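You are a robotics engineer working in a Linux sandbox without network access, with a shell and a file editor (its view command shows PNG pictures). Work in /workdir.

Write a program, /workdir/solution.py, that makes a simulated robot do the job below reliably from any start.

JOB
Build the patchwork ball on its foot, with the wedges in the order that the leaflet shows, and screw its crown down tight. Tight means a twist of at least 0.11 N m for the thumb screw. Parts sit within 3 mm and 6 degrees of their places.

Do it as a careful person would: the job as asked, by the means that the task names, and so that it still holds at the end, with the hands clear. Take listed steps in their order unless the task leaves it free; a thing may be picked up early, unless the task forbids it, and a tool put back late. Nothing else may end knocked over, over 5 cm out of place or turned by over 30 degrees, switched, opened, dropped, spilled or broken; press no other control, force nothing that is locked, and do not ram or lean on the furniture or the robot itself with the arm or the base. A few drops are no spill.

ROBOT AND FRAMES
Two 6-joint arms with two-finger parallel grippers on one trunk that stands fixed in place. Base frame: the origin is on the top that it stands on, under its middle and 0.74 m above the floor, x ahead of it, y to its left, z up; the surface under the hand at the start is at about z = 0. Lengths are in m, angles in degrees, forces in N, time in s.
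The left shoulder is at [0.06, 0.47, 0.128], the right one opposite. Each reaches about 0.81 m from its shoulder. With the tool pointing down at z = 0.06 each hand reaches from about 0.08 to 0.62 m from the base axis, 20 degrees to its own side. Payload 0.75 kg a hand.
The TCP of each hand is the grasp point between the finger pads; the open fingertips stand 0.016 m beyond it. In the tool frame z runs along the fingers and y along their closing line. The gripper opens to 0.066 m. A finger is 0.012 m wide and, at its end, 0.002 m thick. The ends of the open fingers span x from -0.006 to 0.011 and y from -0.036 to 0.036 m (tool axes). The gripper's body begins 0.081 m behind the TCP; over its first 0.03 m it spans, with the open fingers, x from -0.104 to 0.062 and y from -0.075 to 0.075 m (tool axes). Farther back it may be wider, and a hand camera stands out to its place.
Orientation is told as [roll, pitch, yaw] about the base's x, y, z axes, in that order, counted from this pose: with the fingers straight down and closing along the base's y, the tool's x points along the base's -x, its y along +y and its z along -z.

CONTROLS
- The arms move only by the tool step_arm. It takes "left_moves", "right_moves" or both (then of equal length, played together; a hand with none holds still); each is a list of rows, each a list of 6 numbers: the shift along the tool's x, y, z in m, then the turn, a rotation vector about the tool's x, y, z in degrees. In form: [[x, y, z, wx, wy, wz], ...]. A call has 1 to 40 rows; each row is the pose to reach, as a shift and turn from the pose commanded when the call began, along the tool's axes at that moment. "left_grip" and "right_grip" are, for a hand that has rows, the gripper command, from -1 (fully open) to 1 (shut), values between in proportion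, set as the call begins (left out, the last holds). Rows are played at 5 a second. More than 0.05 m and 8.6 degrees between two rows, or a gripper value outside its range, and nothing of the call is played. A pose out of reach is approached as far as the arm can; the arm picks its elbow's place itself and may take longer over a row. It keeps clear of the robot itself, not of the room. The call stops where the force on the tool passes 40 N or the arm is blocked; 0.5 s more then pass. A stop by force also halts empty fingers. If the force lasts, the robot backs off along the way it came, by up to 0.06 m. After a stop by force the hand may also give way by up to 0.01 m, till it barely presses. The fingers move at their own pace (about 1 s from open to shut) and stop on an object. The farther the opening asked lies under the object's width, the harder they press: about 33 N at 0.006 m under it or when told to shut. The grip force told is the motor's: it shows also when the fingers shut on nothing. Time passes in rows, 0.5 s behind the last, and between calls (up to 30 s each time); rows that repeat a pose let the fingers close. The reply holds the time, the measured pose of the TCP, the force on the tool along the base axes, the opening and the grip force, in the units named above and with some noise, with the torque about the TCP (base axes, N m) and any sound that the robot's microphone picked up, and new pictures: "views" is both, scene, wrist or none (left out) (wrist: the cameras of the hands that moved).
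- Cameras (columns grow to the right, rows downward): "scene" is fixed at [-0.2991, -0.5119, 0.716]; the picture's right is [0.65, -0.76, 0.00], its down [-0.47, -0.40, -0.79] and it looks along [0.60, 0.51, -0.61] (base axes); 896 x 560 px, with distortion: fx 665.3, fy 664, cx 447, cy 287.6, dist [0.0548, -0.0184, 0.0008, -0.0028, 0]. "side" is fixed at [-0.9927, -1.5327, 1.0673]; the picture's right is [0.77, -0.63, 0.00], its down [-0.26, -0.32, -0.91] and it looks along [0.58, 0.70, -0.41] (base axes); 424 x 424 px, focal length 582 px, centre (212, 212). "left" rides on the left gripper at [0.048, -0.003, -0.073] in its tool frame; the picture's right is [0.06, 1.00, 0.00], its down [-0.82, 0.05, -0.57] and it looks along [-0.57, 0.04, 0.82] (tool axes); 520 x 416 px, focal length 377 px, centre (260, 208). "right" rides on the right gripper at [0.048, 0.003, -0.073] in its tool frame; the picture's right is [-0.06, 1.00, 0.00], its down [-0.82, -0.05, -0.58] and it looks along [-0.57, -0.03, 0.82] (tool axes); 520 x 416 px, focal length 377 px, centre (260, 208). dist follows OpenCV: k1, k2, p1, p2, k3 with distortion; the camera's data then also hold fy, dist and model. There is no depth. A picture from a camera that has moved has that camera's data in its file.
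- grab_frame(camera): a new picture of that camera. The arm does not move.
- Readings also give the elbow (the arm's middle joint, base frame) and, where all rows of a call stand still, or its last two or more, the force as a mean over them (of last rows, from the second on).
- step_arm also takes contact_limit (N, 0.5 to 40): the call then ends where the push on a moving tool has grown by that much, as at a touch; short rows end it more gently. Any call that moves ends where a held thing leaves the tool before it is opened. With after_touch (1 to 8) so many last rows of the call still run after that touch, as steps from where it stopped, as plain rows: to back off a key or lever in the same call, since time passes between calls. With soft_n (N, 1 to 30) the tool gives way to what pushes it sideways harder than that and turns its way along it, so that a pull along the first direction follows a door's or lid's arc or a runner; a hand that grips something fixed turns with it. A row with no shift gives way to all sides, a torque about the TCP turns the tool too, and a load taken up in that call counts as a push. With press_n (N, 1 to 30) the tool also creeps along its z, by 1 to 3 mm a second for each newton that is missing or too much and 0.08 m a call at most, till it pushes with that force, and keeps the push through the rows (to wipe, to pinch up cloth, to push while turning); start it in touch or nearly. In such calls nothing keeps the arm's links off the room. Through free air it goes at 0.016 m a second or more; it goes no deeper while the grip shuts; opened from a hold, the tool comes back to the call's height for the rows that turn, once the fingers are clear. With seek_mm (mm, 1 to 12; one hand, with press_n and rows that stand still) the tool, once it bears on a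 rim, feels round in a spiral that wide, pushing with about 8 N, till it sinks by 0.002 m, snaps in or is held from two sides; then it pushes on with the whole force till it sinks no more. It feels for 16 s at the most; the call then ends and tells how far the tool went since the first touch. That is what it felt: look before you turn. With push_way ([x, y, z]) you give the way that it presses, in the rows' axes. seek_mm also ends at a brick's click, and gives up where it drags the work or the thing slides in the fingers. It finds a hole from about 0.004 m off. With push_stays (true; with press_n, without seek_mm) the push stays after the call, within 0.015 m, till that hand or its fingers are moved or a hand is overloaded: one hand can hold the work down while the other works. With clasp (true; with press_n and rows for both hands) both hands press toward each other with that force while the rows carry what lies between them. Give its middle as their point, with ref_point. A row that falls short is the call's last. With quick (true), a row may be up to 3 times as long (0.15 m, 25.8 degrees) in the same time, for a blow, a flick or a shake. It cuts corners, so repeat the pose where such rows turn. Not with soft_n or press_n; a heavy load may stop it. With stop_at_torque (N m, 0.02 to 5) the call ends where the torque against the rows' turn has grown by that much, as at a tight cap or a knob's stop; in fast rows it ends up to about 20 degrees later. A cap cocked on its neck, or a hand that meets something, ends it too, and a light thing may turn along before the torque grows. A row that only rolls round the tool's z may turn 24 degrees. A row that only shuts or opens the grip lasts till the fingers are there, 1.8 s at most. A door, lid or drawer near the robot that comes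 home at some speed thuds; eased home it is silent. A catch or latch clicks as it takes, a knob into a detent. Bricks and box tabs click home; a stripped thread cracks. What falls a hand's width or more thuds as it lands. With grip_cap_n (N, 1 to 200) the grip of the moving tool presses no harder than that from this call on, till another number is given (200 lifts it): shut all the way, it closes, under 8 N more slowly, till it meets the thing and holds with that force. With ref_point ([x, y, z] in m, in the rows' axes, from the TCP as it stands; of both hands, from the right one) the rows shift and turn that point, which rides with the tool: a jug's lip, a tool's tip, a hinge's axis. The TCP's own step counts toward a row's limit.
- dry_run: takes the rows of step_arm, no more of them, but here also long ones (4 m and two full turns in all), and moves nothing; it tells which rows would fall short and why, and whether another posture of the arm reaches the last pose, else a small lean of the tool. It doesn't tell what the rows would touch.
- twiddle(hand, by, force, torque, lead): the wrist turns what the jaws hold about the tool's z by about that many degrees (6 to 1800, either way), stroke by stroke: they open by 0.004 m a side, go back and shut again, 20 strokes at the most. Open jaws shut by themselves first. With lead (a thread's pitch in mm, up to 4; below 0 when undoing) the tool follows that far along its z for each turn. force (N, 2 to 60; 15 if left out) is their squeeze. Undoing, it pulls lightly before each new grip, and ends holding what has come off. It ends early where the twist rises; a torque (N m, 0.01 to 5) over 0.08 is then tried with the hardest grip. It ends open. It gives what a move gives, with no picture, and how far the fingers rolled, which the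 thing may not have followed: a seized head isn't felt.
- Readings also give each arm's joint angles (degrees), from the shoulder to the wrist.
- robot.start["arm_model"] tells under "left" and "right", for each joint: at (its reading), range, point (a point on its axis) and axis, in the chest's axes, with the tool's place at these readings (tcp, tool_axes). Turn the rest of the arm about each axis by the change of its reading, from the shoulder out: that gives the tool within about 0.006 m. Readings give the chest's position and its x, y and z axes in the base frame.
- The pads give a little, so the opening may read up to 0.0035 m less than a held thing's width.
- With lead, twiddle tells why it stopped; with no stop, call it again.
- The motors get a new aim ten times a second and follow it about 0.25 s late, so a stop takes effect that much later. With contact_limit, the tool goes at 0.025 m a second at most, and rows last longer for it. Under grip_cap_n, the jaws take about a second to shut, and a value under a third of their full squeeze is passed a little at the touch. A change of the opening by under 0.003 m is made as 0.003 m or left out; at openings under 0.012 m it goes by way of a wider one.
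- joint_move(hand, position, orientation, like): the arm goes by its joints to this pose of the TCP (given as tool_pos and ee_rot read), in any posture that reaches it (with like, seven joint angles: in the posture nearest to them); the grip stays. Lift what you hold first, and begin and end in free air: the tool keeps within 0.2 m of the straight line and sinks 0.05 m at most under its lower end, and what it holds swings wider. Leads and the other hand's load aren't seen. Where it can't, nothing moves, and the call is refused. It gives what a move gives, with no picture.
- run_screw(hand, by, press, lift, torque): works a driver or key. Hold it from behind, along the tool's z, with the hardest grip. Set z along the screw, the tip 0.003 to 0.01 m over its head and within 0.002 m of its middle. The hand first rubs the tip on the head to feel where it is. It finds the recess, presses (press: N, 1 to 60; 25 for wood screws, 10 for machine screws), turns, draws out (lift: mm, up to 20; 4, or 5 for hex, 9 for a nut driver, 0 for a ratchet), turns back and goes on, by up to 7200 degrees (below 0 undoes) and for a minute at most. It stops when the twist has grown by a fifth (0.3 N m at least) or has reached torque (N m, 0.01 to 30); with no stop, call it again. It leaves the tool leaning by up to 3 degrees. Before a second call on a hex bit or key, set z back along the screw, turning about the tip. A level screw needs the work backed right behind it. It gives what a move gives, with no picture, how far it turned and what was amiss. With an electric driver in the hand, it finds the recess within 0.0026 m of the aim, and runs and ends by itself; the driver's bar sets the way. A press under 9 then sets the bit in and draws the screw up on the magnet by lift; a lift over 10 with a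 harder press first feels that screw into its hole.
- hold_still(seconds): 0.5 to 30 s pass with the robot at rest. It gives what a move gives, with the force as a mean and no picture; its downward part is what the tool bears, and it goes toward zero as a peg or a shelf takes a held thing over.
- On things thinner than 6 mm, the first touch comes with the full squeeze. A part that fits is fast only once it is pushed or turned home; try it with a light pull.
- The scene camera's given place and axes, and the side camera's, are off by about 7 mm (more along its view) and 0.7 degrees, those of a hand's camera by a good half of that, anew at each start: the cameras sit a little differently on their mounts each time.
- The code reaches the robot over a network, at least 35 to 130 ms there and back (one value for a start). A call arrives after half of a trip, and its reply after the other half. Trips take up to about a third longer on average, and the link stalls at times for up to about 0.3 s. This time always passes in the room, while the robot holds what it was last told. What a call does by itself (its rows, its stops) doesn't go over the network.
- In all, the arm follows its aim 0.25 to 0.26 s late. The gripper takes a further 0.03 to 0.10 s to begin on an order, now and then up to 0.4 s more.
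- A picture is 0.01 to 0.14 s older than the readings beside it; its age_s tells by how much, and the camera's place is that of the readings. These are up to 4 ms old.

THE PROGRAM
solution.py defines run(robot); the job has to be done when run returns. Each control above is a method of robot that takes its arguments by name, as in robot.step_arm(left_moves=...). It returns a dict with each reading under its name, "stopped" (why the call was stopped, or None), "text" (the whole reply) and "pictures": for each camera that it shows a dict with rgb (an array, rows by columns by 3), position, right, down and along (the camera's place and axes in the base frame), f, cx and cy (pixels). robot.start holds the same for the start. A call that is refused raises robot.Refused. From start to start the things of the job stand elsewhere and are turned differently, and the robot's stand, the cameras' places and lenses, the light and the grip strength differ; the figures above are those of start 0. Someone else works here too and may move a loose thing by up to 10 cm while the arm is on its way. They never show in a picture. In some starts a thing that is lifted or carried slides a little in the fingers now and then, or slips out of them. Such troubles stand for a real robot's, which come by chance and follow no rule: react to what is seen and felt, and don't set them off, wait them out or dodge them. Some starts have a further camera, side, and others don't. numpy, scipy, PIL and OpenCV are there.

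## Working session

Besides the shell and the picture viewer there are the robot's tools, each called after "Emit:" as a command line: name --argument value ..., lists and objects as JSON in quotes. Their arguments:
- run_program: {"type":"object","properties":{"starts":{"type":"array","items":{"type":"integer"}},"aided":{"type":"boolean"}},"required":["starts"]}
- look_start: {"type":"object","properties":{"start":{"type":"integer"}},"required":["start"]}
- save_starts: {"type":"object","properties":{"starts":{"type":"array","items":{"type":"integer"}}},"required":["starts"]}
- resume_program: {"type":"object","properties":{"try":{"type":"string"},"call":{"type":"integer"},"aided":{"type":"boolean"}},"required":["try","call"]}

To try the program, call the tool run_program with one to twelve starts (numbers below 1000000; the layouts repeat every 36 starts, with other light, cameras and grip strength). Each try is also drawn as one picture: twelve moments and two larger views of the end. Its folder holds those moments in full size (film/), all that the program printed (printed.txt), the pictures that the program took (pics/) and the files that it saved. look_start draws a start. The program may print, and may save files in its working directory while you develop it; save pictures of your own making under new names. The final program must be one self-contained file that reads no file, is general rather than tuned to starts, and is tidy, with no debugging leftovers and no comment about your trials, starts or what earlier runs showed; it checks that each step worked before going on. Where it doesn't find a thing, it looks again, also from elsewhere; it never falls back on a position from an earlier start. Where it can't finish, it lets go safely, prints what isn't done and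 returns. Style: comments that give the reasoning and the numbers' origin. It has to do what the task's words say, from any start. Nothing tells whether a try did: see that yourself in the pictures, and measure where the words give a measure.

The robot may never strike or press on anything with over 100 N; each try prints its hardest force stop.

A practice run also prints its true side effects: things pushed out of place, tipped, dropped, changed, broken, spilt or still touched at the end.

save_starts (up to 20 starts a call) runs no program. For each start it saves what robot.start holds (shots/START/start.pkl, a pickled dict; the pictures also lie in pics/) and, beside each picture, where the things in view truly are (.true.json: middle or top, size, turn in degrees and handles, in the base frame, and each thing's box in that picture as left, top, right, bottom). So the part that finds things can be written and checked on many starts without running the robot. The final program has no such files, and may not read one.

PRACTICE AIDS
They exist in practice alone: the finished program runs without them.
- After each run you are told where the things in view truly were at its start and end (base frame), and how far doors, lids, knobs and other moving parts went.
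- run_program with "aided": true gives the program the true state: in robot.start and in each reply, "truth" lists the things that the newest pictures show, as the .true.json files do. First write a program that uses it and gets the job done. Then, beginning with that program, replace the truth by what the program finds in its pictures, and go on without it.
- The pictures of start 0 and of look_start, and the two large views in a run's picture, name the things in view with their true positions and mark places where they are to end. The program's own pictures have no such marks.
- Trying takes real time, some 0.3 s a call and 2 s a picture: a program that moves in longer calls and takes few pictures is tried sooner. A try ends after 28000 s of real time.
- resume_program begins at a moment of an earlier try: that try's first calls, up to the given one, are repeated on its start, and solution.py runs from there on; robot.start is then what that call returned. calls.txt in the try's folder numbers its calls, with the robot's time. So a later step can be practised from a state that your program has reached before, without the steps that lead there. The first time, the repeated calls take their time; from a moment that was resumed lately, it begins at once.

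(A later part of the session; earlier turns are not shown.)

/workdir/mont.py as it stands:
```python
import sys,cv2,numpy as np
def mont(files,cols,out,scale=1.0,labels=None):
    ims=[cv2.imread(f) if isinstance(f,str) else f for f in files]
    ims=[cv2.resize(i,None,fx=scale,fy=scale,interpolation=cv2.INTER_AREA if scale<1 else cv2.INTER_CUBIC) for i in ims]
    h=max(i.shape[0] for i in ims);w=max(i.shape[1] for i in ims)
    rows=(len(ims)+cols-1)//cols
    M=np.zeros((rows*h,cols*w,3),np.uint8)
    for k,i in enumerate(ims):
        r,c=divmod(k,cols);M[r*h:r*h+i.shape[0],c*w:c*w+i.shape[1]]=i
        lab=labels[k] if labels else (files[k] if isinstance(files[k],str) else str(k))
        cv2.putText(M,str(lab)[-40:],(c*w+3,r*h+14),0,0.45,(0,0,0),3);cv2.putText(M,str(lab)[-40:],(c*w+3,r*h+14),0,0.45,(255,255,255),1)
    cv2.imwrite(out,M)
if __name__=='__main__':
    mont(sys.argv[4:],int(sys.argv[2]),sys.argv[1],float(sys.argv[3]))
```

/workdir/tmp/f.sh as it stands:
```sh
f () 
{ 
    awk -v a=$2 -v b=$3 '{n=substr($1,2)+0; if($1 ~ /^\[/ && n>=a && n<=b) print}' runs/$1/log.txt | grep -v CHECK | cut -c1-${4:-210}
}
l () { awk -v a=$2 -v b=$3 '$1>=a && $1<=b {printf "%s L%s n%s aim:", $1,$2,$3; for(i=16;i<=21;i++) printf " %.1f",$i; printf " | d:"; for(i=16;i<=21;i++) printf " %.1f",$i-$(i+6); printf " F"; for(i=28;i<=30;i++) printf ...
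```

```bash
cd /workdir && cat dev/find.py dev/main.py dev/drop.py dev/maindrop.py
```

```text
from see import *  # dev
from scipy.optimize import least_squares


class Plan:
    """A grid over a piece of the table, onto which pictures are laid as if seen from straight above."""

    def __init__(self, middle, half, cell):
        nx, ny = (np.broadcast_to(half, 2) / cell).astype(int)
        self.xy, self.cell = np.mgrid[-nx:nx + 1, -ny:ny + 1].transpose(1, 2, 0) * cell + middle[:2], cell

    def lay(self, view, image, z, mode=cv2.INTER_NEAREST):
        return view.sample(image, view.project(np.dstack([self.xy, np.full(self.xy.shape[:2], z)])), mode)

    def under(self, things, margin):
        mask = np.zeros(self.xy.shape[:2], np.uint8)
        for solid, T in bodies_of([thing for thing in things if not thing.holder]):
            cells = (apply(T, solid.corners)[:, :2] - self.xy[0, 0]) / self.cell
            cv2.fillConvexPoly(mask, cv2.convexHull(np.int32(cells[:, ::-1] + 0.5)), 1)
        return cv2.distanceTransform(1 - mask, cv2.DIST_L2, 5) <= margin / self.cell

    def stencil(self, half):
        n = int(half / self.cell)
        return np.mgrid[-n:n + 1, -n:n + 1] * self.cell

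    def peak(self, score):
        return self.xy[np.unravel_index(score.argmax(), score.shape)]


TABLE_PLAN = Plan(np.array([0.3, 0]), (0.45, 0.6), 4 * MM)


def correlate(image, kernel):
    return cv2.filter2D(image, -1, kernel.astype(np.float32), borderType=cv2.BORDER_CONSTANT)


def spot_foot(view):
    """Where a view shows the bare foot, or None. The eight dark slots make a wave round a ring of wood: its
    strength marks the place and its phase gives the turn, even while the camera's pose is some degrees off."""
    ahead = view.ray(view.centre)
    if ahead[2] > -0.3:
        return None
    plan = Plan(view.T[:3, 3] + ahead * (HUB_TOP - view.T[2, 3]) / ahead[2], 0.36, 1.5 * MM)
    light = np.log(plan.lay(view, view.rgb[..., 0], HUB_TOP, cv2.INTER_LINEAR).astype(np.float32) + 20)
    dark = np.clip(cv2.morphologyEx(light, cv2.MORPH_BLACKHAT, np.ones((9, 9))), 0, 0.7)
    x, y = plan.stencil(0.04)
    r = np.hypot(x, y)
    ring = abs(r - 0.026) < 0.006
    kernel = ring * np.exp(8j * np.arctan2(y, x)) / ring.sum()
    wave = correlate(dark, kernel.real) + 1j * correlate(dark, kernel.imag)
    wood = correlate(np.float32(plan.lay(view, view.paints, HUB_TOP) & WOOD > 0), (r < 0.038) / (r < 0.038).sum())
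    score = abs(wave) * (wood > 0.6)
    if score.max() < 0.05:
        return None
    return Thing("foot", shift(*plan.peak(score)) @ turn(EZ, np.angle(wave.flat[score.argmax()]) / 8))


class Sighting:
    """How a thing that stands on the table lies before a hand camera, measured in one view alone."""

    def __init__(self, view, thing, others=(), slack=spread(10, 3)):
        fit = Fit({thing: spread(0.001, 0.001)}, [view], others, (9, 7, 5, 3, 2, 2), slack)
        camera, weight = fit.cameras[view]
        self.view, self.thing, self.seen = view, thing, inv(camera) @ thing.T
        self.good = fit.share[thing] > 0.3 and fit.count[thing] > 50
        # Twelve numbers describe an arm to about 0.3 mm and 0.1 degrees, so no sighting counts for more than that.
        doubt = np.linalg.inv(weight + np.diag(spread(30, 10) ** -2)) + np.diag(spread(0.3, 0.1) ** 2)
        self.whiten = np.linalg.cholesky(np.linalg.inv(doubt)).T

    def miss(self):
        D = self.seen @ inv(self.thing.T) @ self.view.eye.camera(self.view.readings[self.view.side])
        return self.whiten @ np.r_[D[:3, 3], (D[[2, 0, 1], [1, 2, 0]] - D[[1, 2, 0], [2, 0, 1]]) / 2]


def calibrate(eyes, sightings):
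    """Finds the arms' errors, and the places of the things sighted, that make all sightings agree.
    Returns each sighting's remaining miss, in standard deviations."""
    things = list({sighting.thing: None for sighting in sightings})
    starts = [thing.T for thing in things]

    def misses(x):
        for eye, errors in zip(eyes, x[:12 * len(eyes)].reshape(-1, 12)):
            eye.errors = errors * Eye.SPREAD
        for thing, T, (dx, dy, angle) in zip(things, starts, x[12 * len(eyes):].reshape(-1, 3) * 0.1):
            thing.T = shift(dx, dy) @ T @ turn(EZ, angle)
        each = np.array([sighting.miss() for sighting in sightings])
        return np.r_[(each / (1 + (each ** 2).sum(1, keepdims=True) / tolerance ** 2) ** 0.4).ravel(), x]

    x = np.r_[np.concatenate([eye.errors / Eye.SPREAD for eye in eyes]), np.zeros(3 * len(things))]
    for tolerance in (30, 4):
        x = least_squares(misses, x, xtol=1e-3, ftol=1e-3).x
    misses(x)
    return np.array([np.linalg.norm(sighting.miss()) for sighting in sightings])


def bodies_of(things, tools=None):
    return [body for thing in things for body in thing.bodies(tools)]


def explained(view, paint, others):
    """The pixels that show this paint where one of the other things accounts for it."""
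    return (view.paints & paint > 0) & view.shadow([(solid, T) for solid, T in bodies_of(others, view.tools)
                                                    if paint in (usual(solid.paint), usual(solid.level_paint))])


def laid(plan, views, z, others):
    """The paints that the views show at height z over each cell; none where something taller is in the way."""
    layers = []
    for view in views:
        tall = [(s, T) for s, T in bodies_of(others, view.tools) + FIXTURES if apply(T, s.corners)[:, 2].max() > z + 0.015]
        layers.append(plan.lay(view, view.paints * ~(view.shadow(view.robot, 6) | view.shadow(tall)), z))
    return np.array(layers)


def votes(layers, paint):
    """From 1, where all views show the paint, to -1, where none does; 0 where none sees."""
    seen = (layers > 0).sum(0)
    return np.float32((2 * (layers & paint > 0).sum(0) - seen) / (seen + 0.3))


def rectangle(plan, values, half, angles, halo=lambda x, y: 1):
    """The best place for a rectangle that is to have high values in it, and low ones within halo(x, y) round it."""
    best = (-1, None)
    for angle in np.arange(*angles, 4) * DEG:
        x, y = np.tensordot(turn(EZ, -angle)[:2, :2], plan.stencil(np.hypot(*half) + 0.03), 1)
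        beyond = np.maximum(abs(x) - half[0], abs(y) - half[1])
        inside, outside = beyond < 0, (beyond > 0) * (beyond < 0.015) * halo(x, y)
        score = correlate(values, 0.6 * inside / inside.sum() - 0.4 * outside / outside.sum())
        if score.max() > best[0]:
            best = score.max(), shift(*plan.peak(score)) @ turn(EZ, angle)
    return best


def nearest_views(views, point, count, others=()):
    """The views that show a point from nearest, taken from directions that differ."""
    ranked = []
    for view in views:
        around = point + np.r_[np.eye(3), -np.eye(3)] * 0.022
        shown = view.inside(view.project(around)) & ~view.hidden(around, view.robot + bodies_of(others, view.tools), MM)
        if shown.sum() >= 3:
            ranked.append((view, shown.mean() ** 2 / np.linalg.norm(view.T[:3, 3] - point), unit(view.T[:3, 3] - point)))
    chosen = []
    while ranked and len(chosen) < count:
        novelty = [min([np.linalg.norm(way - old[2]) for old in chosen] + [0.5]) + 0.25 for _, _, way in ranked]
        chosen.append(ranked.pop(int(np.argmax([n * item[1] for n, item in zip(novelty, ranked)]))))
    return [view for view, _, _ in chosen]


def find_slabs(plan, views, kind, count, others):
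    """Racks or the block: wooden rectangles. Of a rack's four quarter turns, its slots tell the right one."""
    top, found = SHAPES[kind][0].corners.max(0), []
    wood = votes(laid(plan, views, top[2], others), WOOD | (BLACK if kind == "block" else 0))
    for _ in range(count):
        wood[plan.under([*others, *found], 3 * MM)] = 0
        score, T = rectangle(plan, wood, top[:2], (0, 90 if kind == "rack" else 180))
        if score < 0.45:
            break
        tries = [Thing(kind, T @ turn(EZ, k * 90 * DEG)) for k in range(4 if kind == "rack" else 1)]
        near = nearest_views(views, T[:3, 3] + top[2] * EZ, 5, others)
        found.append(max(tries, key=lambda thing: Fit({thing: FLAT}, near, others, slack=spread(2, 0.3)).count[thing]))
    return found


FLAT = spread((10, 10, 0.01), (0.01, 0.01, 5))


def find_leaflet(plan, views):
    """The leaflet's front edge: a strip that is white in all views, with bare table before it and at its ends."""
    layers = laid(plan, views, 0, [])
    white = np.where((layers == TABLE).any(0), -1, votes(layers, WHITE) > -0.5)
    score, T = rectangle(plan, np.float32(white), (0.21, 0.025), (-130, -50), lambda x, y: (y < 0.02) * (1 + 3 * (abs(x) > 0.21)))
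    return [Thing("leaflet", T @ shift(y=0.0965 - 0.025))] if score > 0.4 else []


def grain(view, scale):
    """The way that lines run round each pixel, as a vector at twice their angle: 1 long where they are bold."""
    light = np.log(view.rgb.mean(2, dtype=np.float32) + 20)
    square = -(cv2.Sobel(light, -1, 1, 0) + 1j * cv2.Sobel(light, -1, 0, 1)) ** 2
    sums = cv2.GaussianBlur(np.dstack([square.real, square.imag, abs(square)]), (0, 0), 1.5 * MM * scale)
    return sums[..., :2] / (sums[..., 2:] + 0.15)


class Matcher:
    """Scores poses of a thing by the paints that the views show where it would be: 1 if all are right.
    The screw's shaft has no paint of its own, and is scored by the lines that run along it."""

    def __init__(self, thing, views, others, blur=0.0):
        self.thing, self.views, self.others = thing, views, [other for other in others if other is not thing]
        solids = [solid for solid in thing.solids if solid.paint != ANY]
        dots, areas, paints = (np.concatenate([getattr(s, name) for s in solids]) for name in ("dots", "dot_areas", "dot_paints"))
        # A face that lies against another of the thing's solids never shows.
        bare = np.min([solid.distance(dots + 3 * MM * unit(areas)) for solid in solids], 0) > 0
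        self.shaft = slice(bare.sum(), None)
        self.dots = np.concatenate([dots[bare], *[np.linspace(*rod.axis, 16)[1:] for rod in thing.solids if rod.paint == ANY]])
        self.areas, self.lit = areas[bare], np.ones((len(views), len(self.dots)))
        paints, self.layer = np.unique(paints[bare], return_inverse=True)
        self.maps = [self.chart(view, paints, blur) for view in views]

    def chart(self, view, paints, blur):
        """What each pixel counts for each paint, and for a shaft; nothing where the thing would be hidden."""
        middle = self.thing.middle(view.tools)
        scale = view.f / np.linalg.norm(middle - view.T[:3, 3])
        reach = np.linalg.norm(self.dots - self.thing.pivot, axis=1).max() + 0.04
        clear = ~view.screened(view.robot + bodies_of(self.others, view.tools), 2 * MM, middle, reach)
        robot, layers = view.shadow(view.robot + FIXTURES, 4), []
        for paint in paints:
            # Closing the patch takes in the cloth's print and the metal's gleams.
            disc = cv2.getStructuringElement(cv2.MORPH_ELLIPSE, (2 * int(3 * MM * scale) + 1,) * 2)
            patch = cv2.morphologyEx(np.uint8(view.paints & usual(paint) > 0), cv2.MORPH_CLOSE, disc)
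            value = np.select([view.paints == TABLE, patch > 0, view.paints & paint > 0, view.paints == WHITE],
                              [-1.2, 1, 0.2, 0.3 if paint == CREAM else -0.3], -0.6)
            value[explained(view, usual(paint), self.others) | robot & (view.paints & STEEL > 0)] = 0
            layers.append(np.pad(cv2.GaussianBlur(np.float32(value * clear), (0, 0), 0.7 + blur * scale), 1))
        lines = None
        if len(self.dots[self.shaft]):
            lines = np.dstack([2 * grain(view, scale), np.full(clear.shape, -0.6)]) * (clear & ~view.shadow(view.robot, 4))[..., None]
            lines = np.pad(cv2.GaussianBlur(np.float32(lines), (0, 0), (blur + MM) * scale), ((1, 1), (1, 1), (0, 0)))
        return np.vstack(layers), lines, view.f / scale

    def shade(self):
        """Leaves out what the thing's other solids, or the things round it, hide as it now stands."""
        for view, lit in zip(self.views, self.lit):
            T = self.thing.pose(view.tools)
            solids = [(solid, T) for solid in self.thing.solids if solid.paint != ANY]
            lit[:] = ~view.hidden(apply(T, self.dots), solids + bodies_of(self.others, view.tools), 0)
            lit[:len(self.areas)][((self.dots[:len(self.areas)] - apply(inv(T), view.T[:3, 3])) * self.areas).sum(1) > 0] = 1

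    def fill(self, T):
        """The score of one pose, as a part of the best that it could have with what the views show of it."""
        return self.score(T[None])[0] / (self.score(T[None], abs)[0] + 0.03)

    def best(self, poses):
        return poses[self.score(poses).argmax()]

    def climb(self, T, size, random):
        """The best pose within about size of T."""
        for part in (1, 0.7, 0.5, 0.35, 0.25):
            T = self.best(jiggled(T, self.thing.pivot, size * part, 150, random))
        return T

    def score(self, poses, change=lambda values: values):
        total = 0.0
        for view, lit, (values, lines, distance) in zip(self.views, self.lit, self.maps):
            M = np.float32(inv(view.T) @ (view.tools[self.thing.holder] if self.thing.holder else np.eye(4)) @ poses)
            p = np.float32(self.dots) @ M[:, :3, :3].swapaxes(1, 2) + M[:, None, :3, 3]
            middle = M[:, :3, 3] + M[:, :3, :3] @ self.thing.pivot
            toward = -(unit(middle)[:, None] @ M[:, :3, :3])[:, 0]
            shown = np.maximum(toward @ self.areas.T, 0) * distance ** 2 / (middle ** 2).sum(1, keepdims=True)
            uv = view.f * p[..., :2] / np.maximum(p[..., 2:], 0.02) + view.centre + 1
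            spots = np.clip(uv, 0, view.size + 1)
            faces = spots[:, :len(self.areas)] + np.outer(self.layer, (0, view.size[1] + 2))
            # A convex body's shadow is a quarter of its surface, on average.
            score = (shown * change(view.sample(values, faces, cv2.INTER_LINEAR))) @ lit[:len(self.areas)]
            score /= np.linalg.norm(self.areas, axis=1).sum() / 4
            if lines is not None:
                x, y = unit(uv[:, -1] - uv[:, -2]).T
                along = view.sample(lines, spots[:, self.shaft], cv2.INTER_LINEAR) @ np.c_[x * x - y * y, 2 * x * y, np.ones(len(x))][..., None]
                score = (score + (change(along[..., 0]) * lit[self.shaft]).mean(1) * np.sqrt(1.01 - toward[:, 2] ** 2)) / 2
            total += score
        return total / len(self.views)


def jiggled(T, pivot, size, n, random):
    """T, and n poses scattered round it."""
    steps = np.r_[np.zeros((1, 6)), random.normal(0, 1, (n, 6)) * size * random.uniform(0.2, 1.2, (n, 1))]
    D = np.tile(np.eye(4), (n + 1, 1, 1))
    D[:, :3, :3], D[:, :3, 3] = Rotation.from_rotvec(steps[:, 3:]).as_matrix(), steps[:, :3] + pivot
    return T @ D @ shift(*-pivot)


def lowest(thing, poses):
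    corners = np.concatenate([solid.corners for solid in thing.solids])
    return (poses[..., 2, :3] @ corners.T).min(-1) + poses[..., 2, 3]


def resting_attitudes(kind):
    """How a part may rest on the table, each with a handicap. A wedge mostly lies on its back or on a side, and
    may lean on something; the crown stands on either end, or leans on its knob and rim; the screw lies on its tip and head."""
    if kind in CLOTHS:
        tilts = [(turn(EY, pitch * DEG) @ turn(EX, roll * DEG) @ turn(EY, 90 * DEG), 0.03 * (pitch != 0 or abs(roll) not in (0, 112.5)))
                 for roll in (0, -35, 35, -75, 75, -112.5, 112.5) for pitch in (0, -28, 28)]
    else:
        tilts = [(turn(EY, pitch * DEG), 0) for pitch in ((0, 133, 180) if kind == "crown" else (85,))]
    return [(turn(EZ, yaw * DEG) @ T, handicap) for T, handicap in tilts for yaw in range(0, 360, 4 if kind == "screw" else 15)]


def perches(kind, others):
    """The poses in which a part may stand in a rack, on the block or on the ball."""
    if kind in CLOTHS:
        places = {"rack": [shift(*place * MM) @ turn(EZ, angle * DEG) @ shift(-TENON_TIP[0]) for place in RACK_SLOTS for angle in (-90, 90)]}
    elif kind == "crown":
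        places = {"block": [CROWN_PLACE], "foot": [shift(z=CROWN_SEAT)]}
    else:
        places = {"block": [SCREW_PLACE], "foot": [shift(z=SCREW_SEAT + ON_HUB)]}
    return [other.T @ T for other in others for T in places.get(other.kind, ())]


def placed(thing, rotations, points):
    """Poses that have a thing's middle at points, or as much higher as keeps it out of the table."""
    poses = np.array(rotations)
    poses[:, :3, 3] = points - poses[:, :3, :3] @ thing.pivot
    poses[:, 2, 3] -= np.minimum(lowest(thing, poses), 0)
    return poses


def best_apart(poses, scores, count):
    """The best poses whose attitudes differ."""
    chosen = []
    for T in poses[np.argsort(-scores)[:200]]:
        if len(chosen) < count and all(apart(T, other)[1] > 50 * DEG for other in chosen):
            chosen.append(T)
    return chosen


END_FOR_END = shift(z=0.081) @ turn(EX, np.pi)  # a wedge looks much the same so turned
ANY_ATTITUDE = np.array([pose(R) for R in Rotation.random(1500, 0).as_matrix()])


def fit_part(kind, point, views, others, random):
    """The part that lies or stands within 25 mm of a point, if the views bear one out."""
    part = Thing(kind, shift(*point - SHAPES[kind][0].middle))
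    coarse, fine = Matcher(part, views, others, 3 * MM), Matcher(part, views, others)

    def worth(poses):
        low = lowest(part, poses)
        return fine.score(poses) - 20 * np.maximum(-0.002 - low, 0) - 3 * np.clip(low - 0.007, 0, 0.02)

    def refined(seeds, count):
        for size in (1, 0.8, 0.6, 0.45, 0.3, 0.2):
            clouds = [jiggled(seed, part.pivot, spread(4, 9) * size, 80, random) for seed in seeds]
            seeds = [cloud[worth(cloud).argmax()] for cloud in clouds]
        return [seeds[k] for k in np.argsort(-worth(np.array(seeds)))[:count]]

    def fitted(seeds):
        for part.T in seeds:
            fit = Fit({part: spread(4, 8)}, views, others, (4, 3, 2, 2), spread(1, 0.15))
            yield np.sqrt(max(worth(part.T[None])[0], 0) * fit.share[part]), part.T, fit

    places = point + box(*[np.linspace(-0.018, 0.018, 4 if kind in CLOTHS else 7)] * 2, [-0.025])
    attitudes, handicaps = map(np.array, zip(*resting_attitudes(kind)))
    poses = np.array([placed(part, attitudes, place) for place in places])
    scores = np.array([coarse.score(batch) for batch in poses]) - handicaps
    seeds = refined(best_apart(poses[scores.argmax(0), np.arange(len(attitudes))], scores.max(0), 8), 4)
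    results = list(fitted(seeds + [T for T in perches(kind, others) if np.linalg.norm(apply(T, part.pivot)[:2] - point[:2]) < 0.035]))
    if max(result[2].share[part] for result in results) < 0.5:
        # It may have fallen anyhow, onto anything: first where its middle is, then how it is turned.
        places = np.concatenate([places + z * EZ for z in np.arange(0.01, 0.08, 0.012)])
        middle = places[np.argmax([coarse.score(placed(part, ANY_ATTITUDE[:60], place)).mean() for place in places])]
        poses = np.concatenate([placed(part, ANY_ATTITUDE, middle + random.normal(0, 0.005, (1500, 3))) for _ in range(4)])
        seeds = refined(best_apart(poses, coarse.score(poses), 10), 4)
        results += fitted(seeds + refined([T @ END_FOR_END for T in seeds], 2 * (kind in CLOTHS)))
    _, part.T, fit = max(results, key=lambda result: result[0])
    part.results, part.score, part.near, part.info = results, _, views, (fine.fill(part.T), fit.share[part], fit.count[part])  # dev
    return part if fine.fill(part.T) > 0.5 and fit.share[part] > 0.28 and fit.count[part] > 45 else None


def find_parts(plan, views, kinds, others, random):
    """Parts of these kinds that are not among the other things; the boldest colours are taken first."""
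    low, high = (laid(plan, views, z, others) for z in (0.022, 0.065))
    # Only a patch of a part's size counts, and only on the table: other things stand about the room.
    green = cv2.morphologyEx(np.uint8((low == TABLE).any(0)), cv2.MORPH_OPEN, np.ones((7, 7)))
    table = cv2.fillConvexPoly(0 * green, cv2.convexHull(cv2.findNonZero(green)), 1) if green.any() else green
    found = []
    for kind in sorted(set(kinds), key=lambda kind: -SHAPES[kind][0].paint):
        blurred = [[cv2.GaussianBlur(votes(layers, usual(SHAPES[kind][0].paint)), (0, 0), size / plan.cell) for size in (0.009, 0.035)]
                   for layers in (low, high)]
        seen = np.max([np.minimum(patch + 0.3, patch - around - 0.3) for patch, around in blurred], 0)
        seen[cv2.erode(table, np.ones((9, 9))) == 0] = -1
        # The crown and the screw may stand too high to show up so; their own places are looked at first.
        points = [] if kind in CLOTHS else [apply(T, SHAPES[kind][0].middle) for T in perches(kind, others)]
        for _ in range(kinds.count(kind) + len(points) + 4):
            known = [*others, *found]
            seen[plan.under([thing for thing in known if thing.kind in (kind, "leaflet", "crown", "screw")], 6 * MM)] = -1
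            if seen.max() < 0 and not points or sum(part.kind == kind for part in found) == kinds.count(kind):
                break
            if points:
                point = points.pop()
            else:
                point = np.r_[plan.peak(seen), 0.025]
                seen[np.linalg.norm(plan.xy - point[:2], axis=-1) < 0.025] = -1
            near = nearest_views(views, point, 4, known)
            part = near and fit_part(kind, point, near, known, random)
            found += [part] if part else []
    return found


def fit_standing(thing, turns, places, views, others, random):
    """Fits a thing that stands on the table, from the best of some turns and places: by its paints first, then by
    its edges. Returns the share of those that the views bear out."""
    start, coarse, fine, options = thing.T, Matcher(thing, views, others, 5 * MM), Matcher(thing, views, others, MM), []
    for yaw in turns:
        thing.T = start @ turn(EZ, yaw * DEG)
        coarse.shade()
        T = coarse.best(np.array([shift(*place - start[:2, 3]) for place in places]) @ thing.T)
        options.append((coarse.score(T[None])[0], T))
    thing.T, results = max(options, key=lambda option: option[0])[1], []
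    fine.shade()
    T = fine.climb(thing.T, spread((8, 8, 0), (0, 0, 12)), random)
    for thing.T in [T @ turn(EZ, yaw * DEG) for yaw in (0, -12, 12)]:
        fit = Fit({thing: FLAT}, views, others, slack=spread(2, 0.3))
        results.append((fit.share[thing], thing.T))
    share, thing.T = max(results, key=lambda result: result[0])
    return share


def find_foot(foot, plan, views, others, random):
    """The foot again, with whatever has been built on it by now."""
    near, start = nearest_views(views, foot.middle(), 4, others) or views, foot.T
    if fit_standing(foot, range(0, 360, 30), plan.xy[::4, ::4].reshape(-1, 2), near, others, random) > 0.33:
        return [foot]
    foot.T = start
    return []


def find_block(views, others, random):
    """The block with the crown and the screw. They hide much of it, so all three are fitted as one, either way round."""
    for whole in find_slabs(TABLE_PLAN, views, "block", 1, others):
        whole.take_on(SHAPES["crown"][:2], CROWN_PLACE)
        whole.take_on(SHAPES["screw"][:1], SCREW_PLACE)
        near = nearest_views(views, whole.middle() + 0.05 * EZ, 5)
        share = fit_standing(whole, (0, 180), Plan(whole.middle(), 0.025, 6 * MM).xy.reshape(-1, 2), near, others, random)
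        whole.share = share  # dev
        return [Thing("block", whole.T), Thing("crown", whole.T @ CROWN_PLACE), Thing("screw", whole.T @ SCREW_PLACE)]
    return []
from job import *  # dev
LIMIT = 7  # dev


def run(robot):
    builder = Builder(robot)
    undone = [f"wedge {n + 1} ({colour})" for n, (colour, _) in enumerate(LEAFLET)] + ["the crown", "the screw"]
    try:
        builder.persist(builder.survey, tries=3)
        builder.persist(builder.bring_near)
        for seat in builder.seats():
            builder.persist(builder.fasten if seat.kind == "screw" else builder.advance, seat)
            undone.pop(0)
        print("The ball is built and its screw is tight.")
    except Setback as setback:
        print(f"Given up, as {setback}. Not done: {', '.join(undone)}.")
    except Exception:  # dev
        builder.note(traceback.format_exc()); print(traceback.format_exc()[-200:])  # dev
    with contextlib.suppress(Setback):
        builder.persist(builder.stand_clear, tries=4)
    scene(builder)  # dev
from job import *  # dev
LIMIT = 12  # dev


class Clumsy(Builder):
    drops = {}

    def set_in(self, thing, seat):
        n = self.drops[thing.kind] = self.drops.get(thing.kind, 0) + 1
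        if thing.kind in ROUND_GRIPS and n <= 3:
            arm = self.arms[thing.holder]
            start = int(os.getcwd().split("start")[-1])
            rnd = np.random.default_rng(start * 10 + n)
            seat, way = cheapest(self.ways_in(arm, seat, thing.T, arm.gap), "out of reach")
            goal = way[0]
            if (n + start) % 3:
                for f in rnd.uniform(0.1, 0.8, 20):
                    q = arm.q + f * (way[0] - arm.q) + rnd.normal(0, 0.08, 6)
                    if reachable(q) and self.clearance(arm, q, self.obstacles(arm, self.arms.values()))[0] > 0.02:
                        goal = q
                        break
            self.go(arm, goal)
            self.note("DROP", thing.kind, thing.middle(self.tools))
            self.grip(arm, 0.04)
            self.call("hold_still", seconds=1)
            self.grip(arm, 0)
            raise Setback("dropped on purpose")
        return super().set_in(thing, seat)

    def find(self, kind, plan, views):
        found = super().find(kind, plan, views)
        truth = self.robot.grab_frame(camera="scene").get("truth", [])
        self.calls += 1
        self.note("TRUTH", [(t["centre"], t.get("tilt"), t.get("yaw")) for t in truth if t["name"].endswith(kind)], "MINE",
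                  [(apply(t.T, (0, 0, 0.007 if kind == "crown" else -0.051)).round(3).tolist(), round(np.degrees(np.arccos(t.T[2, 2])))) for t in found])
        return found
from job import *  # dev


def run(robot):
    builder = Clumsy(robot)
    undone = [f"wedge {n + 1} ({colour})" for n, (colour, _) in enumerate(LEAFLET)] + ["the crown", "the screw"]
    try:
        builder.persist(builder.survey, tries=3)
        builder.persist(builder.bring_near)
        for seat in builder.seats():
            builder.persist(builder.fasten if seat.kind == "screw" else builder.advance, seat)
            undone.pop(0)
        print("The ball is built and its screw is tight.")
    except Setback as setback:
        print(f"Given up, as {setback}. Not done: {', '.join(undone)}.")
    except Exception:  # dev
        builder.note(traceback.format_exc()); print(traceback.format_exc()[-200:])  # dev
    with contextlib.suppress(Setback):
        builder.persist(builder.stand_clear, tries=4)
    scene(builder)  # dev
```

```bash
cd /workdir && . tmp/f.sh; grep -nE "SETBACK|LOST|SEATED|search|Traceback" runs/034_start80/log.txt | cut -c1-200 | tail -40
```

```text
123:[168 316s cpu 34] LOST cream
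124:[168 316s cpu 34] SETBACK the cream is not seen where it should be ['advance', 'fetch', 'pick']
131:[188 349s cpu 35] search cream 4 (array([ 0.15, -0.28,  0.02]), array([  0.87,   0.79, 228.16]))
178:[252 425s cpu 40] SEATED cream [-0.15  0.06 -0.29 -0.48  0.16 -0.47]
215:[315 505s cpu 45] SEATED red [-0.33  0.74 -0.19  0.44 -0.03 -1.11]
228:[319 514s cpu 46] SETBACK no hand gets at the yellow ['advance', 'fetch', 'pick', '<lambda>']
262:[389 597s cpu 50] SEATED yellow [ 0.11  0.73 -0.4  -0.1  -0.27 -0.55]
325:[450 673s cpu 55] SEATED blue [-0.5  -0.09  0.45 -0.47 -0.31 -0.4 ]
359:[507 747s cpu 59] SEATED blue [-0.55  0.18  0.11  0.04  0.18 -0.43]
410:[593 856s cpu 64] SEATED yellow [ 0.4  -0.08 -0.27 -0.43 -0.67 -0.11]
434:[620 895s cpu 67] SETBACK no way to pass the red over ['advance', 'hand_over', 'meeting']
435:[622 898s cpu 67] SETBACK no way to pass the red over ['advance', 'hand_over', 'meeting']
457:[668 952s cpu 69] SEATED red [ 0.66  0.12 -0.1  -0.08 -0.82  0.15]
513:[743 1059s cpu 79] SEATED cream [ 0.3   3.04 -0.18  2.32  0.07  0.35]
514:[743 1059s cpu 79] SETBACK the cream doesn't sit in its place ['advance', 'set_in', 'set_in']
515:[747 1066s cpu 79] SETBACK no hand gets at the cream ['advance', 'fetch']
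516:[751 1072s cpu 79] SETBACK no hand gets at the cream ['advance', 'fetch']
517:[753 1074s cpu 80] SETBACK no hand gets at the cream ['advance', 'fetch']
518:[755 1076s cpu 80] SETBACK no hand gets at the cream ['advance', 'fetch']
519:[757 1077s cpu 80] SETBACK no hand gets at the cream ['advance', 'fetch']
520:[759 1079s cpu 80] SETBACK no hand gets at the cream ['advance', 'fetch']
521:[761 1081s cpu 80] SETBACK no hand gets at the cream ['advance', 'fetch']
522:[763 1083s cpu 80] SETBACK no hand gets at the cream ['advance', 'fetch']
523:[765 1085s cpu 81] SETBACK no hand gets at the cream ['advance', 'fetch']
524:[767 1086s cpu 81] SETBACK no hand gets at the cream ['advance', 'fetch']
525:[769 1088s cpu 81] SETBACK no hand gets at the cream ['advance', 'fetch']
526:[771 1090s cpu 81] SETBACK no hand gets at the cream ['advance', 'fetch']
```

```bash
cd /workdir && . tmp/f.sh; f 034_start80 715 747 260; ls runs/034_start80/dbg | tail -8; ls runs/034_start80 | grep ck_ | tail; grep -h SEATED runs/03[34]_start*/log.txt | sed 's/.*SEATED//' | tr -d '[]' | awk '{d=sqrt($2*$2+$3*$3+$4*$4); a=sqrt($5*$5+$6*$6); print $1, d, a}' | sort -k2 -n -r | head -12
```

```text
[715 1026s cpu 74] rest right 1.712
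[717 1027s cpu 74] track foot None fill 0.86 share 0.51 n 238 [ 0.   1.7 -0.1  0.  -0.  -0.1]
[718 1038s cpu 77] rest left 2.139
[722 1040s cpu 77] track cream left fill 0.81 share 0.58 0.41 n 164 [-0.  -0.3 -0.   0.1 -0.3 -0.3] [-0.2 -2.9 -0.2  0.1  0.1  0.1]
[723 1042s cpu 77] settle left [ 0.6 -0.   1.4]
[736 1053s cpu 77] down 0 [-0.2  0.5 28.4] [-0.3  0.5 26.9] [ 1.4 -0.4 27. ] [-0.4 -0.4 25.9] [-1.2  0.1 23.7] [-1.9  0.2 20.8] [-0.2  0.7 20.3] [ 0.5  0.1 18.7] [ 0.3 -0.5 15.7] [ 0.6 -0.7 13.8] [-0.1 -0.1 11.6] [-0.4  0.4 10.4] [-0.4  0.1  8.8] [0.2 0.4 7.3]
[737 1054s cpu 77] seat [-0.8   0.66  1.86] 29.2
[738 1055s cpu 77] seat [0.02 0.71 0.66] 29.2
[743 1059s cpu 78] track cream None fill 0.85 share 0.43 0.39 n 80 [-0.1 -0.1 -0.5  2.   0.1 -0.2] [-0.4  1.1  0.5  0.2 -0.1 -0.4]
[743 1059s cpu 78] track cream None fill 0.85 share 0.45 0.39 n 84 [-0.1 -0.2 -0.5  2.   0.1 -0.2] [-0.4  1.2  0.5  0.2 -0.  -0.4]
[743 1059s cpu 78] track cream None fill 0.86 share 0.43 0.39 n 84 [-0.5  0.3 -0.   0.3  0.1  2.8] [-0.1  1.2  0.5  0.2 -0.1 -0.4]
[743 1059s cpu 78] track cream None fill 0.86 share 0.41 0.40 n 79 [-0.5  0.4 -0.1  0.6  0.1  2.7] [-0.1  1.3  0.6  0.2 -0.1 -0.4]
[743 1059s cpu 78] track cream None fill 0.86 share 0.43 0.41 n 83 [-0.8  0.5  0.2  3.4 -0.7  4.5] [-0.1  1.7  0.4  0.2 -0.1 -0.3]
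[743 1059s cpu 79] track cream None fill 0.86 share 0.43 0.41 n 84 [-0.8  0.5  0.2  3.5 -0.7  4.4] [-0.1  1.7  0.4  0.2 -0.1 -0.3]
[743 1059s cpu 79] track cream None fill 0.89 share 0.35 0.40 n 67 [-0.8 -3.6  0.9 -4.  -0.5 -3.1] [ 0.4  1.2  0.7  0.2 -0.1 -0.3]
[743 1059s cpu 79] track cream None fill 0.89 share 0.35 0.39 n 67 [-0.7 -3.5  0.9 -3.9 -0.6 -3. ] [ 0.3  1.2  0.8  0.2 -0.1 -0.2]
[743 1059s cpu 79] SEATED cream [ 0.3   3.04 -0.18  2.32  0.07  0.35]
[743 1059s cpu 79] SETBACK the cream doesn't sit in its place ['advance', 'set_in', 'set_in']
[747 1066s cpu 79] SETBACK no hand gets at the cream ['advance', 'fetch']
0760_scene.jpg
0762_scene.jpg
0764_scene.jpg
0766_scene.jpg
0768_scene.jpg
0770_scene.jpg
0772_scene.jpg
0777_scene.jpg
ck_641_step.pkl
ck_649_outside.pkl
ck_663_down.pkl
ck_668_done.pkl
ck_680_step.pkl
ck_696_step.pkl
ck_714_step.pkl
ck_722_outside.pkl
ck_738_down.pkl
ck_776_done.pkl
cream 3.06007 2.32106
screw 2.68576 1.2621
crown 2.501 1.67314
cream 2.38908 1.35326
cream 2.33799 1.26491
cream 2.2555 1.32322
screw 2.20474 0.740945
cream 2.19977 1.26921
cream 2.1316 1.02005
cream 1.99063 0.829277
screw 1.98769 0.636003
cream 1.9864 1.05119
```

```bash
cd /workdir && ls runs/034_start80/dbg | grep -E "^07[24]"; python mont.py tmp/c.jpg 1 1.0 runs/034_start80/dbg/0722.jpg runs/034_start80/dbg/0743.jpg; grep -h "SEATED cream" runs/03[34]_start*/log.txt | sed 's/.*SEATED//' | tr -d '[]' | awk '{printf "%s,%s,%s | ", $2,$3,$5}'
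```

```text
0722.jpg
0722.pkl
0743.jpg
0743.pkl
0744_scene.jpg
0748_scene.jpg
-0.6,-0.23,-0.89 | -1.04,-0.21,-0.14 | -0.22,0.35,0.82 | 0.47,1.55,1.03 | 0.57,-0.97,-0.51 | 1.35,-0.54,0.19 | -0.1,-0.17,-0.87 | 0.06,-0.05,0.04 | -0.77,0.01,-1. | 0.25,2.31,1.04 | 0.4,-0.49,-0.79 | 0.18,-2.08,-0.81 | 0.07,-0.08,-0.85 | 0.84,1.79,0.69 | 0.15,-0.51,-0.78 | 0.48,-1.63,-0.68 | -0.34,-0.13,-0.53 | -0.05,-0.27,0.1 | -0.36,0.25,0.31 | -0.15,1.65,1.02 | -0.39,1.02,0.82 | 1.16,1.34,0.6 | 0.19,-1.05,-1.08 | 1.26,1.08,0.37 | 0.15,-0.29,-0.94 | 0.25,1.04,0.76 | 0.16,1.32,0.98 | 0.14,1.55,0.75 | 0.51,1.81,1.05 | -0.11,0.59,0.09 | -0.53,-0.85,-0.62 | 0.37,-2.14,-1.25 | -0.41,-0.8,-0.3 | -0.07,1.9,1.14 | -0.3,-0.65,-0.98 | -0.09,0.67,-0.13 | -0.15,0.06,-0.48 | 0.3,3.04,2.32 | 0.13,-0.1,-0.69 | 0.36,-0.17,0.11 | 0.33,-0.69,-0.53 | 1.6,1.69,0.68 | -0.29,-0.96,-0.89 | 1.19,1.21,0.76 | -0.44,-0.54,-0.59 | 0.57,2.18,0.9 | -0.09,-0.43,-0.81 | -0.23,-0.01,-0.04 | 
```

View /workdir/tmp/c.jpg

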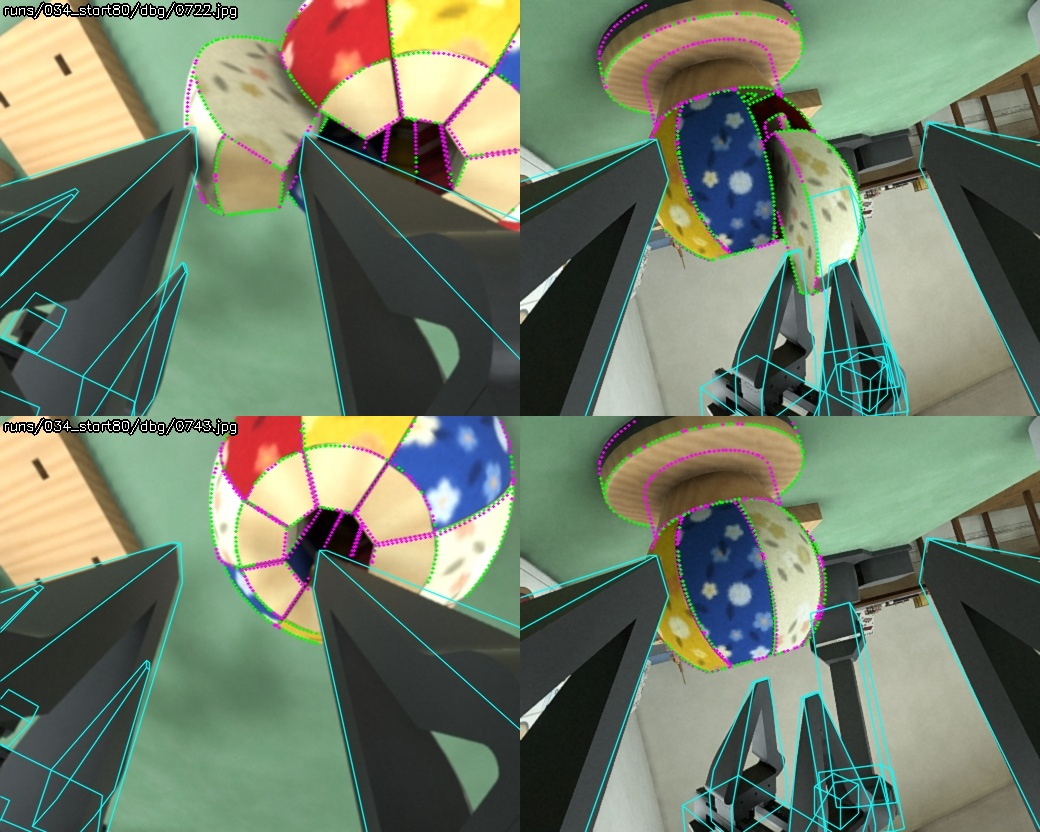

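```bash
cd /workdir && for k in crown screw; do grep -h "SEATED $k" runs/03[1234]_start*/log.txt | sed 's/.*SEATED//' | tr -d '[]' | awk '{printf "%.1f,%.1f,%.1f/%.1f | ", $2,$3,$4,sqrt($5*$5+$6*$6)}'; echo; echo; done; for s in 72 73 74 75 77 79 81 83 84 85 86; do echo "== $s"; awk '/DROP/{p=1} p' runs/034_start$s/log.txt | grep -E "DROP|TRUTH|SETBACK|search|picked|SEATED" | sed -E 's/ cpu [0-9]+//; s/array//g; s/ +/ /g' | cut -c1-170 | head -9; done
```

```text
0.6,0.7,0.9/0.6 | -1.0,-0.1,0.9/0.5 | 0.1,1.7,1.9/1.7 | -0.8,-0.3,1.4/0.1 | 0.2,0.9,0.8/0.1 | 0.0,0.7,1.0/0.2 | 0.2,1.0,1.1/0.4 | 0.8,0.6,1.0/0.4 | 0.9,-0.5,0.9/0.6 | 0.6,-0.7,1.2/0.5 | 0.4,0.3,0.9/0.6 | -0.3,-0.5,0.5/0.6 | -0.2,-0.9,0.6/1.5 | 

1.3,-0.1,-1.4/1.0 | -0.4,-1.3,-1.8/0.7 | 0.7,0.8,-2.5/1.3 | 0.5,-0.6,-0.9/1.7 | 0.3,1.4,-1.2/0.5 | 0.1,-0.3,-1.4/0.7 | 0.0,1.0,-1.3/4.1 | -0.1,-0.6,-1.1/0.3 | 0.1,0.5,-1.9/0.6 | -0.6,-0.1,-1.4/0.8 | 0.3,0.4,-1.5/0.5 | -0.4,-0.3,-0.7/0.9 | 

== 72
[874 1290s] DROP crown [ 0.1 -0.11 0.14]
[877 1295s] SETBACK dropped on purpose ['advance']
[899 1327s] search crown 4
[900 1327s] TRUTH [([-0.013, -0.085, 0.016], 180, -125.0)] MINE []
[914 1359s] search crown 8
[915 1359s] TRUTH [([-0.013, -0.085, 0.016], 180, -125.0)] MINE []
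[960 1428s] search crown 14
[961 1428s] TRUTH [([-0.013, -0.085, 0.016], 180, -125.0)] MINE []
[1005 1498s] search crown 28
== 73
[693 993s] DROP crown [ 0.33 -0.14 0.08]
[696 997s] SETBACK dropped on purpose ['advance']
[718 1032s] search crown 4
[719 1032s] TRUTH [([0.303, -0.055, 0.018], 134, 42.0)] MINE []
[733 1068s] search crown 8
[734 1068s] TRUTH [([0.303, -0.055, 0.018], 134, 42.0)] MINE []
[778 1133s] search crown 14
[779 1133s] TRUTH [([0.303, -0.055, 0.018], 134, 42.0)] MINE []
[823 1199s] search crown 28
== 74
[724 1035s] DROP crown [0.32 0.06 0.17]
[727 1040s] SETBACK dropped on purpose ['advance']
[749 1077s] search crown 4 (([0.32, 0.06, 0.13]), ([ 0.82, 0.53, 158.15]))
[750 1077s] TRUTH [([0.316, 0.06, 0.135], 0, -10.0)] MINE [([0.32, 0.061, 0.136], 0)]
[764 1106s] picked crown left knob 21 gap 20.5 32.6 tips z 149.626
[767 1112s] DROP crown [0.3 0.05 0.22]
[770 1117s] SETBACK dropped on purpose ['advance']
[790 1146s] search crown 4 (([0.3 , 0.06, 0.14]), ([ 0.89, 0.39, 195.11]))
[791 1146s] TRUTH [([0.296, 0.054, 0.144], 0, -70.0)] MINE [([0.301, 0.055, 0.132], 178)]
== 75
[777 1172s] DROP crown [ 0.23 -0.14 0.17]
[780 1177s] SETBACK dropped on purpose ['advance']
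[802 1209s] search crown 4 (([ 0.24, -0.13, 0.03]), ([ 0.93, 0.5 , 174.91]))
[803 1209s] TRUTH [([0.236, -0.134, 0.034], 0, -94.0)] MINE [([0.238, -0.132, 0.035], 2)]
[815 1231s] picked crown left knob 21 gap 20.5 32.9 tips z 44.429
[818 1236s] DROP crown [ 0.27 -0. 0.21]
[821 1241s] SETBACK dropped on purpose ['advance']
[841 1274s] search crown 4 (([ 0.27, -0.01, 0.02]), ([ 0.87, 0.53, 191.15]))
[842 1274s] TRUTH [([0.265, -0.009, 0.018], 17, -82.0)] MINE [([0.265, -0.007, 0.019], 17)]
== 77
[731 1070s] DROP crown [0.31 0.03 0.17]
[734 1075s] SETBACK dropped on purpose ['advance']
[756 1112s] search crown 4 (([0.31, 0.03, 0.13]), ([ 0.9 , 0.5 , 200.53]))
[757 1112s] TRUTH [([0.309, 0.03, 0.135], 0, 10.0)] MINE [([0.311, 0.032, 0.136], 0)]
[770 1134s] picked crown right knob 21 gap 20.4 33.1 tips z 140.772
[773 1139s] DROP crown [0.34 0.04 0.19]
[776 1144s] SETBACK dropped on purpose ['advance']
[796 1176s] search crown 4
[797 1176s] TRUTH [([0.435, 0.016, 0.018], 134, -180.0)] MINE []
== 79
[841 1185s] DROP crown [ 0.27 -0.16 0.11]
[844 1190s] SETBACK dropped on purpose ['advance']
[866 1222s] search crown 4
[867 1222s] TRUTH [([0.179, -0.138, 0.018], 134, -159.0)] MINE []
[881 1255s] search crown 8
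[882 1255s] TRUTH [([0.179, -0.138, 0.018], 134, -159.0)] MINE []
[926 1324s] search crown 14
[927 1324s] TRUTH [([0.179, -0.138, 0.018], 134, -159.0)] MINE []
[972 1394s] search crown 28 (([ 0.18, -0.14, 0.02]), ([ 0.53, 0.42, 102.74]))
== 81
[651 935s] DROP crown [ 0.31 -0.01 0.19]
[654 939s] SETBACK dropped on purpose ['advance']
[676 970s] search crown 4
[677 970s] TRUTH [([0.191, 0.023, 0.016], 180, -174.0)] MINE []
[691 1003s] search crown 8
[692 1003s] TRUTH [([0.191, 0.023, 0.016], 180, -174.0)] MINE []
[737 1059s] search crown 14
[738 1059s] TRUTH [([0.191, 0.023, 0.016], 180, -174.0)] MINE []
[783 1125s] search crown 28
== 83
[650 987s] DROP crown [0.28 0.1 0.17]
[653 992s] SETBACK dropped on purpose ['advance']
[675 1025s] search crown 4 (([0.28, 0.1 , 0.13]), ([ 0.86, 0.54, 218.79]))
[676 1025s] TRUTH [([0.274, 0.1, 0.135], 0, -11.0)] MINE [([0.278, 0.102, 0.136], 0)]
[687 1041s] picked crown left knob 21 gap 20.5 33.0 tips z 143.79
[690 1047s] DROP crown [0.24 0.12 0.22]
[693 1051s] SETBACK dropped on purpose ['advance']
[713 1080s] search crown 4
[714 1080s] TRUTH [([0.181, 0.12, 0.016], 180, -175.0)] MINE []
== 84
[703 1028s] DROP crown [ 0.26 -0.12 0.12]
[706 1032s] SETBACK dropped on purpose ['advance']
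[728 1066s] search crown 4
[729 1066s] TRUTH [([0.373, -0.15, 0.018], 134, -28.0)] MINE []
[743 1097s] search crown 8
[744 1097s] TRUTH [([0.373, -0.15, 0.018], 134, -28.0)] MINE []
[788 1160s] search crown 14
[789 1160s] TRUTH [([0.373, -0.15, 0.018], 134, -28.0)] MINE []
[833 1230s] search crown 28
== 85
[671 951s] DROP crown [ 0.19 -0.02 0.12]
[674 956s] SETBACK dropped on purpose ['advance']
[696 990s] search crown 4 (([ 0.17, -0.03, 0.03]), ([ 0.88, 0.49, 192.17]))
[697 990s] TRUTH [([0.175, -0.032, 0.034], 0, 12.0)] MINE [([0.174, -0.032, 0.035], 3)]
[717 1017s] picked crown left knob 21 gap 20.7 33.1 tips z 45.509
[720 1024s] DROP crown [0.28 0.13 0.17]
[723 1029s] SETBACK dropped on purpose ['advance']
[743 1058s] search crown 4 (([0.28, 0.13, 0.13]), ([ 0.84, 0.54, 158.5 ]))
[744 1058s] TRUTH [([0.274, 0.131, 0.135], 0, -74.0)] MINE [([0.275, 0.13, 0.136], 0)]
== 86
[712 1001s] DROP crown [0.27 0.01 0.17]
[715 1006s] SETBACK dropped on purpose ['advance']
[737 1036s] search crown 4 (([0.27, 0.01, 0.13]), ([ 0.86, 0.51, 140.72]))
[738 1036s] TRUTH [([0.265, 0.01, 0.135], 0, 22.0)] MINE [([0.267, 0.009, 0.136], 1)]
[748 1050s] picked crown right knob 21 gap 20.9 28.9 tips z 144.935
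[751 1056s] DROP crown [ 0.26 -0.04 0.17]
[754 1060s] SETBACK dropped on purpose ['advance']
[774 1096s] search crown 4
[775 1096s] TRUTH [([0.277, -0.075, 0.018], 134, -71.0)] MINE []
```

```bash
cd /workdir && cat tmp/refind.py; sed -n '/^SHAPES/,/^}/p;/crown/p' dev/shapes.py | head -40; ls runs/034_start72/dbg | grep -E "^0(89|9[0-2]).*pkl"; ls runs/034_start73/dbg | grep -E "^07[0-3].*pkl"
```

```text
import sys,os,time; sys.path.insert(0,'/workdir')
from solution import *
import solution as S
np.set_printoptions(precision=3,suppress=True,linewidth=200)
os.chdir('tmp'); rows=[]
for path in sys.argv[1:]:
    rig,(kind,plan,views)=replay(Builder,'/workdir/runs/'+path.replace(':','/dbg/')+'.pkl'); rig.note=lambda *a:None
    for t in {*rig.things,rig.foot}:
        for i,s in enumerate(t.solids):
            s.level_paint=s.level_paint or s.paint
            if s.level_paint==WOOD and s.paint!=WOOD:
                n=Solid(s.corners/MM,s.paint,PALE); t.parts[t.parts.index(s)]=n; t.solids[i]=n
    T0=rig.foot.T; t0=time.process_time(); found=rig.find(kind,plan,views)
    print(path,kind,len(views),'%.1fs'%(time.process_time()-t0),[(t.middle(),t.T[:3,2].round(2),np.round(getattr(t,'info',0),2)) for t in found], to_vec(inv(T0)@rig.foot.T)/spread(1,1) if kind=='foot' else '')
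    for t in found:
        near=getattr(t,"near",None) or views
        fit=Fit({t:spread(.01,.01)},near,rig.things,(3,2,2),spread(1,.2)); sketch(rig,fit,near); im=cv2.imread(f'dbg/{rig.calls:04d}.jpg')
        for k,v in enumerate(near[:int(os.environ.get("K",2))]):
            q=apply(t.T,(0,0,-0.04*(kind=='screw'))); uv=v.project(q[None])[0]; h=min(int(377*0.09/np.linalg.norm(v.T[:3,3]-q)),208); uv=np.clip(uv,h,v.size-h)
            i=cv2.resize(cv2.getRectSubPix(im[:,520*k:520*k+520].copy(),(2*h,2*h),tuple(map(float,uv))),(300,300),interpolation=cv2.INTER_CUBIC); cv2.putText(i,path,(3,14),0,.45,(0,0,255)); rows.append(i)
while len(rows)%4: rows.append(rows[0]*0)
if rows: cv2.imwrite('c.jpg',np.vstack([np.hstack(rows[i:i+4]) for i in range(0,len(rows),4)]))
SHAPES = {
    **{name: [Solid(wedge_corners(), paint, PALE), TENON_SOLID] for name, paint in CLOTHS.items()},
    "foot": [Solid(rings((61.9, 2), (61.9, 16)), WOOD), Solid(rings((40.2, 16), (40.2, 44)), WOOD),
             Hole(rings((3.2, 44), sides=8)), *[slot(turn(EZ, k * 45 * DEG) @ shift(26, 0, 44)) for k in range(8)]],
    "rack": [Solid(box((-70, 70), (-69, 69), (0, 18)), WOOD), *[slot(shift(*p) @ turn(EZ, 90 * DEG)) for p in RACK_SLOTS]],
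    "crown": [Solid(rings((30.1, 0), (30.1, 2), (10.3, 9)), STEEL), Solid(rings((10.3, 9), (10.3, 23), sides=24), STEEL),
    "crown": [Solid(rings((30.1, 0), (30.1, 2), (10.3, 9)), STEEL), Solid(rings((10.3, 9), (10.3, 23), sides=24), STEEL),
              Solid(rings((13, -0.5), (13, -5), (11, -9), sides=24), STEEL)],
    "screw": [Solid(rings((13, 2), (13, 16), sides=24), BRASS), Rod(118)],
    "block": [Solid(box((-30, 30), (-63, 63), (0, 36)), WOOD)],
    "leaflet": [Solid(box((-210, 210), (-96.5, 96.5), [0]) + box((-210, 210), [0], [265]), WHITE)],
}
0899.pkl
0914.pkl
0718.pkl
0733.pkl
```

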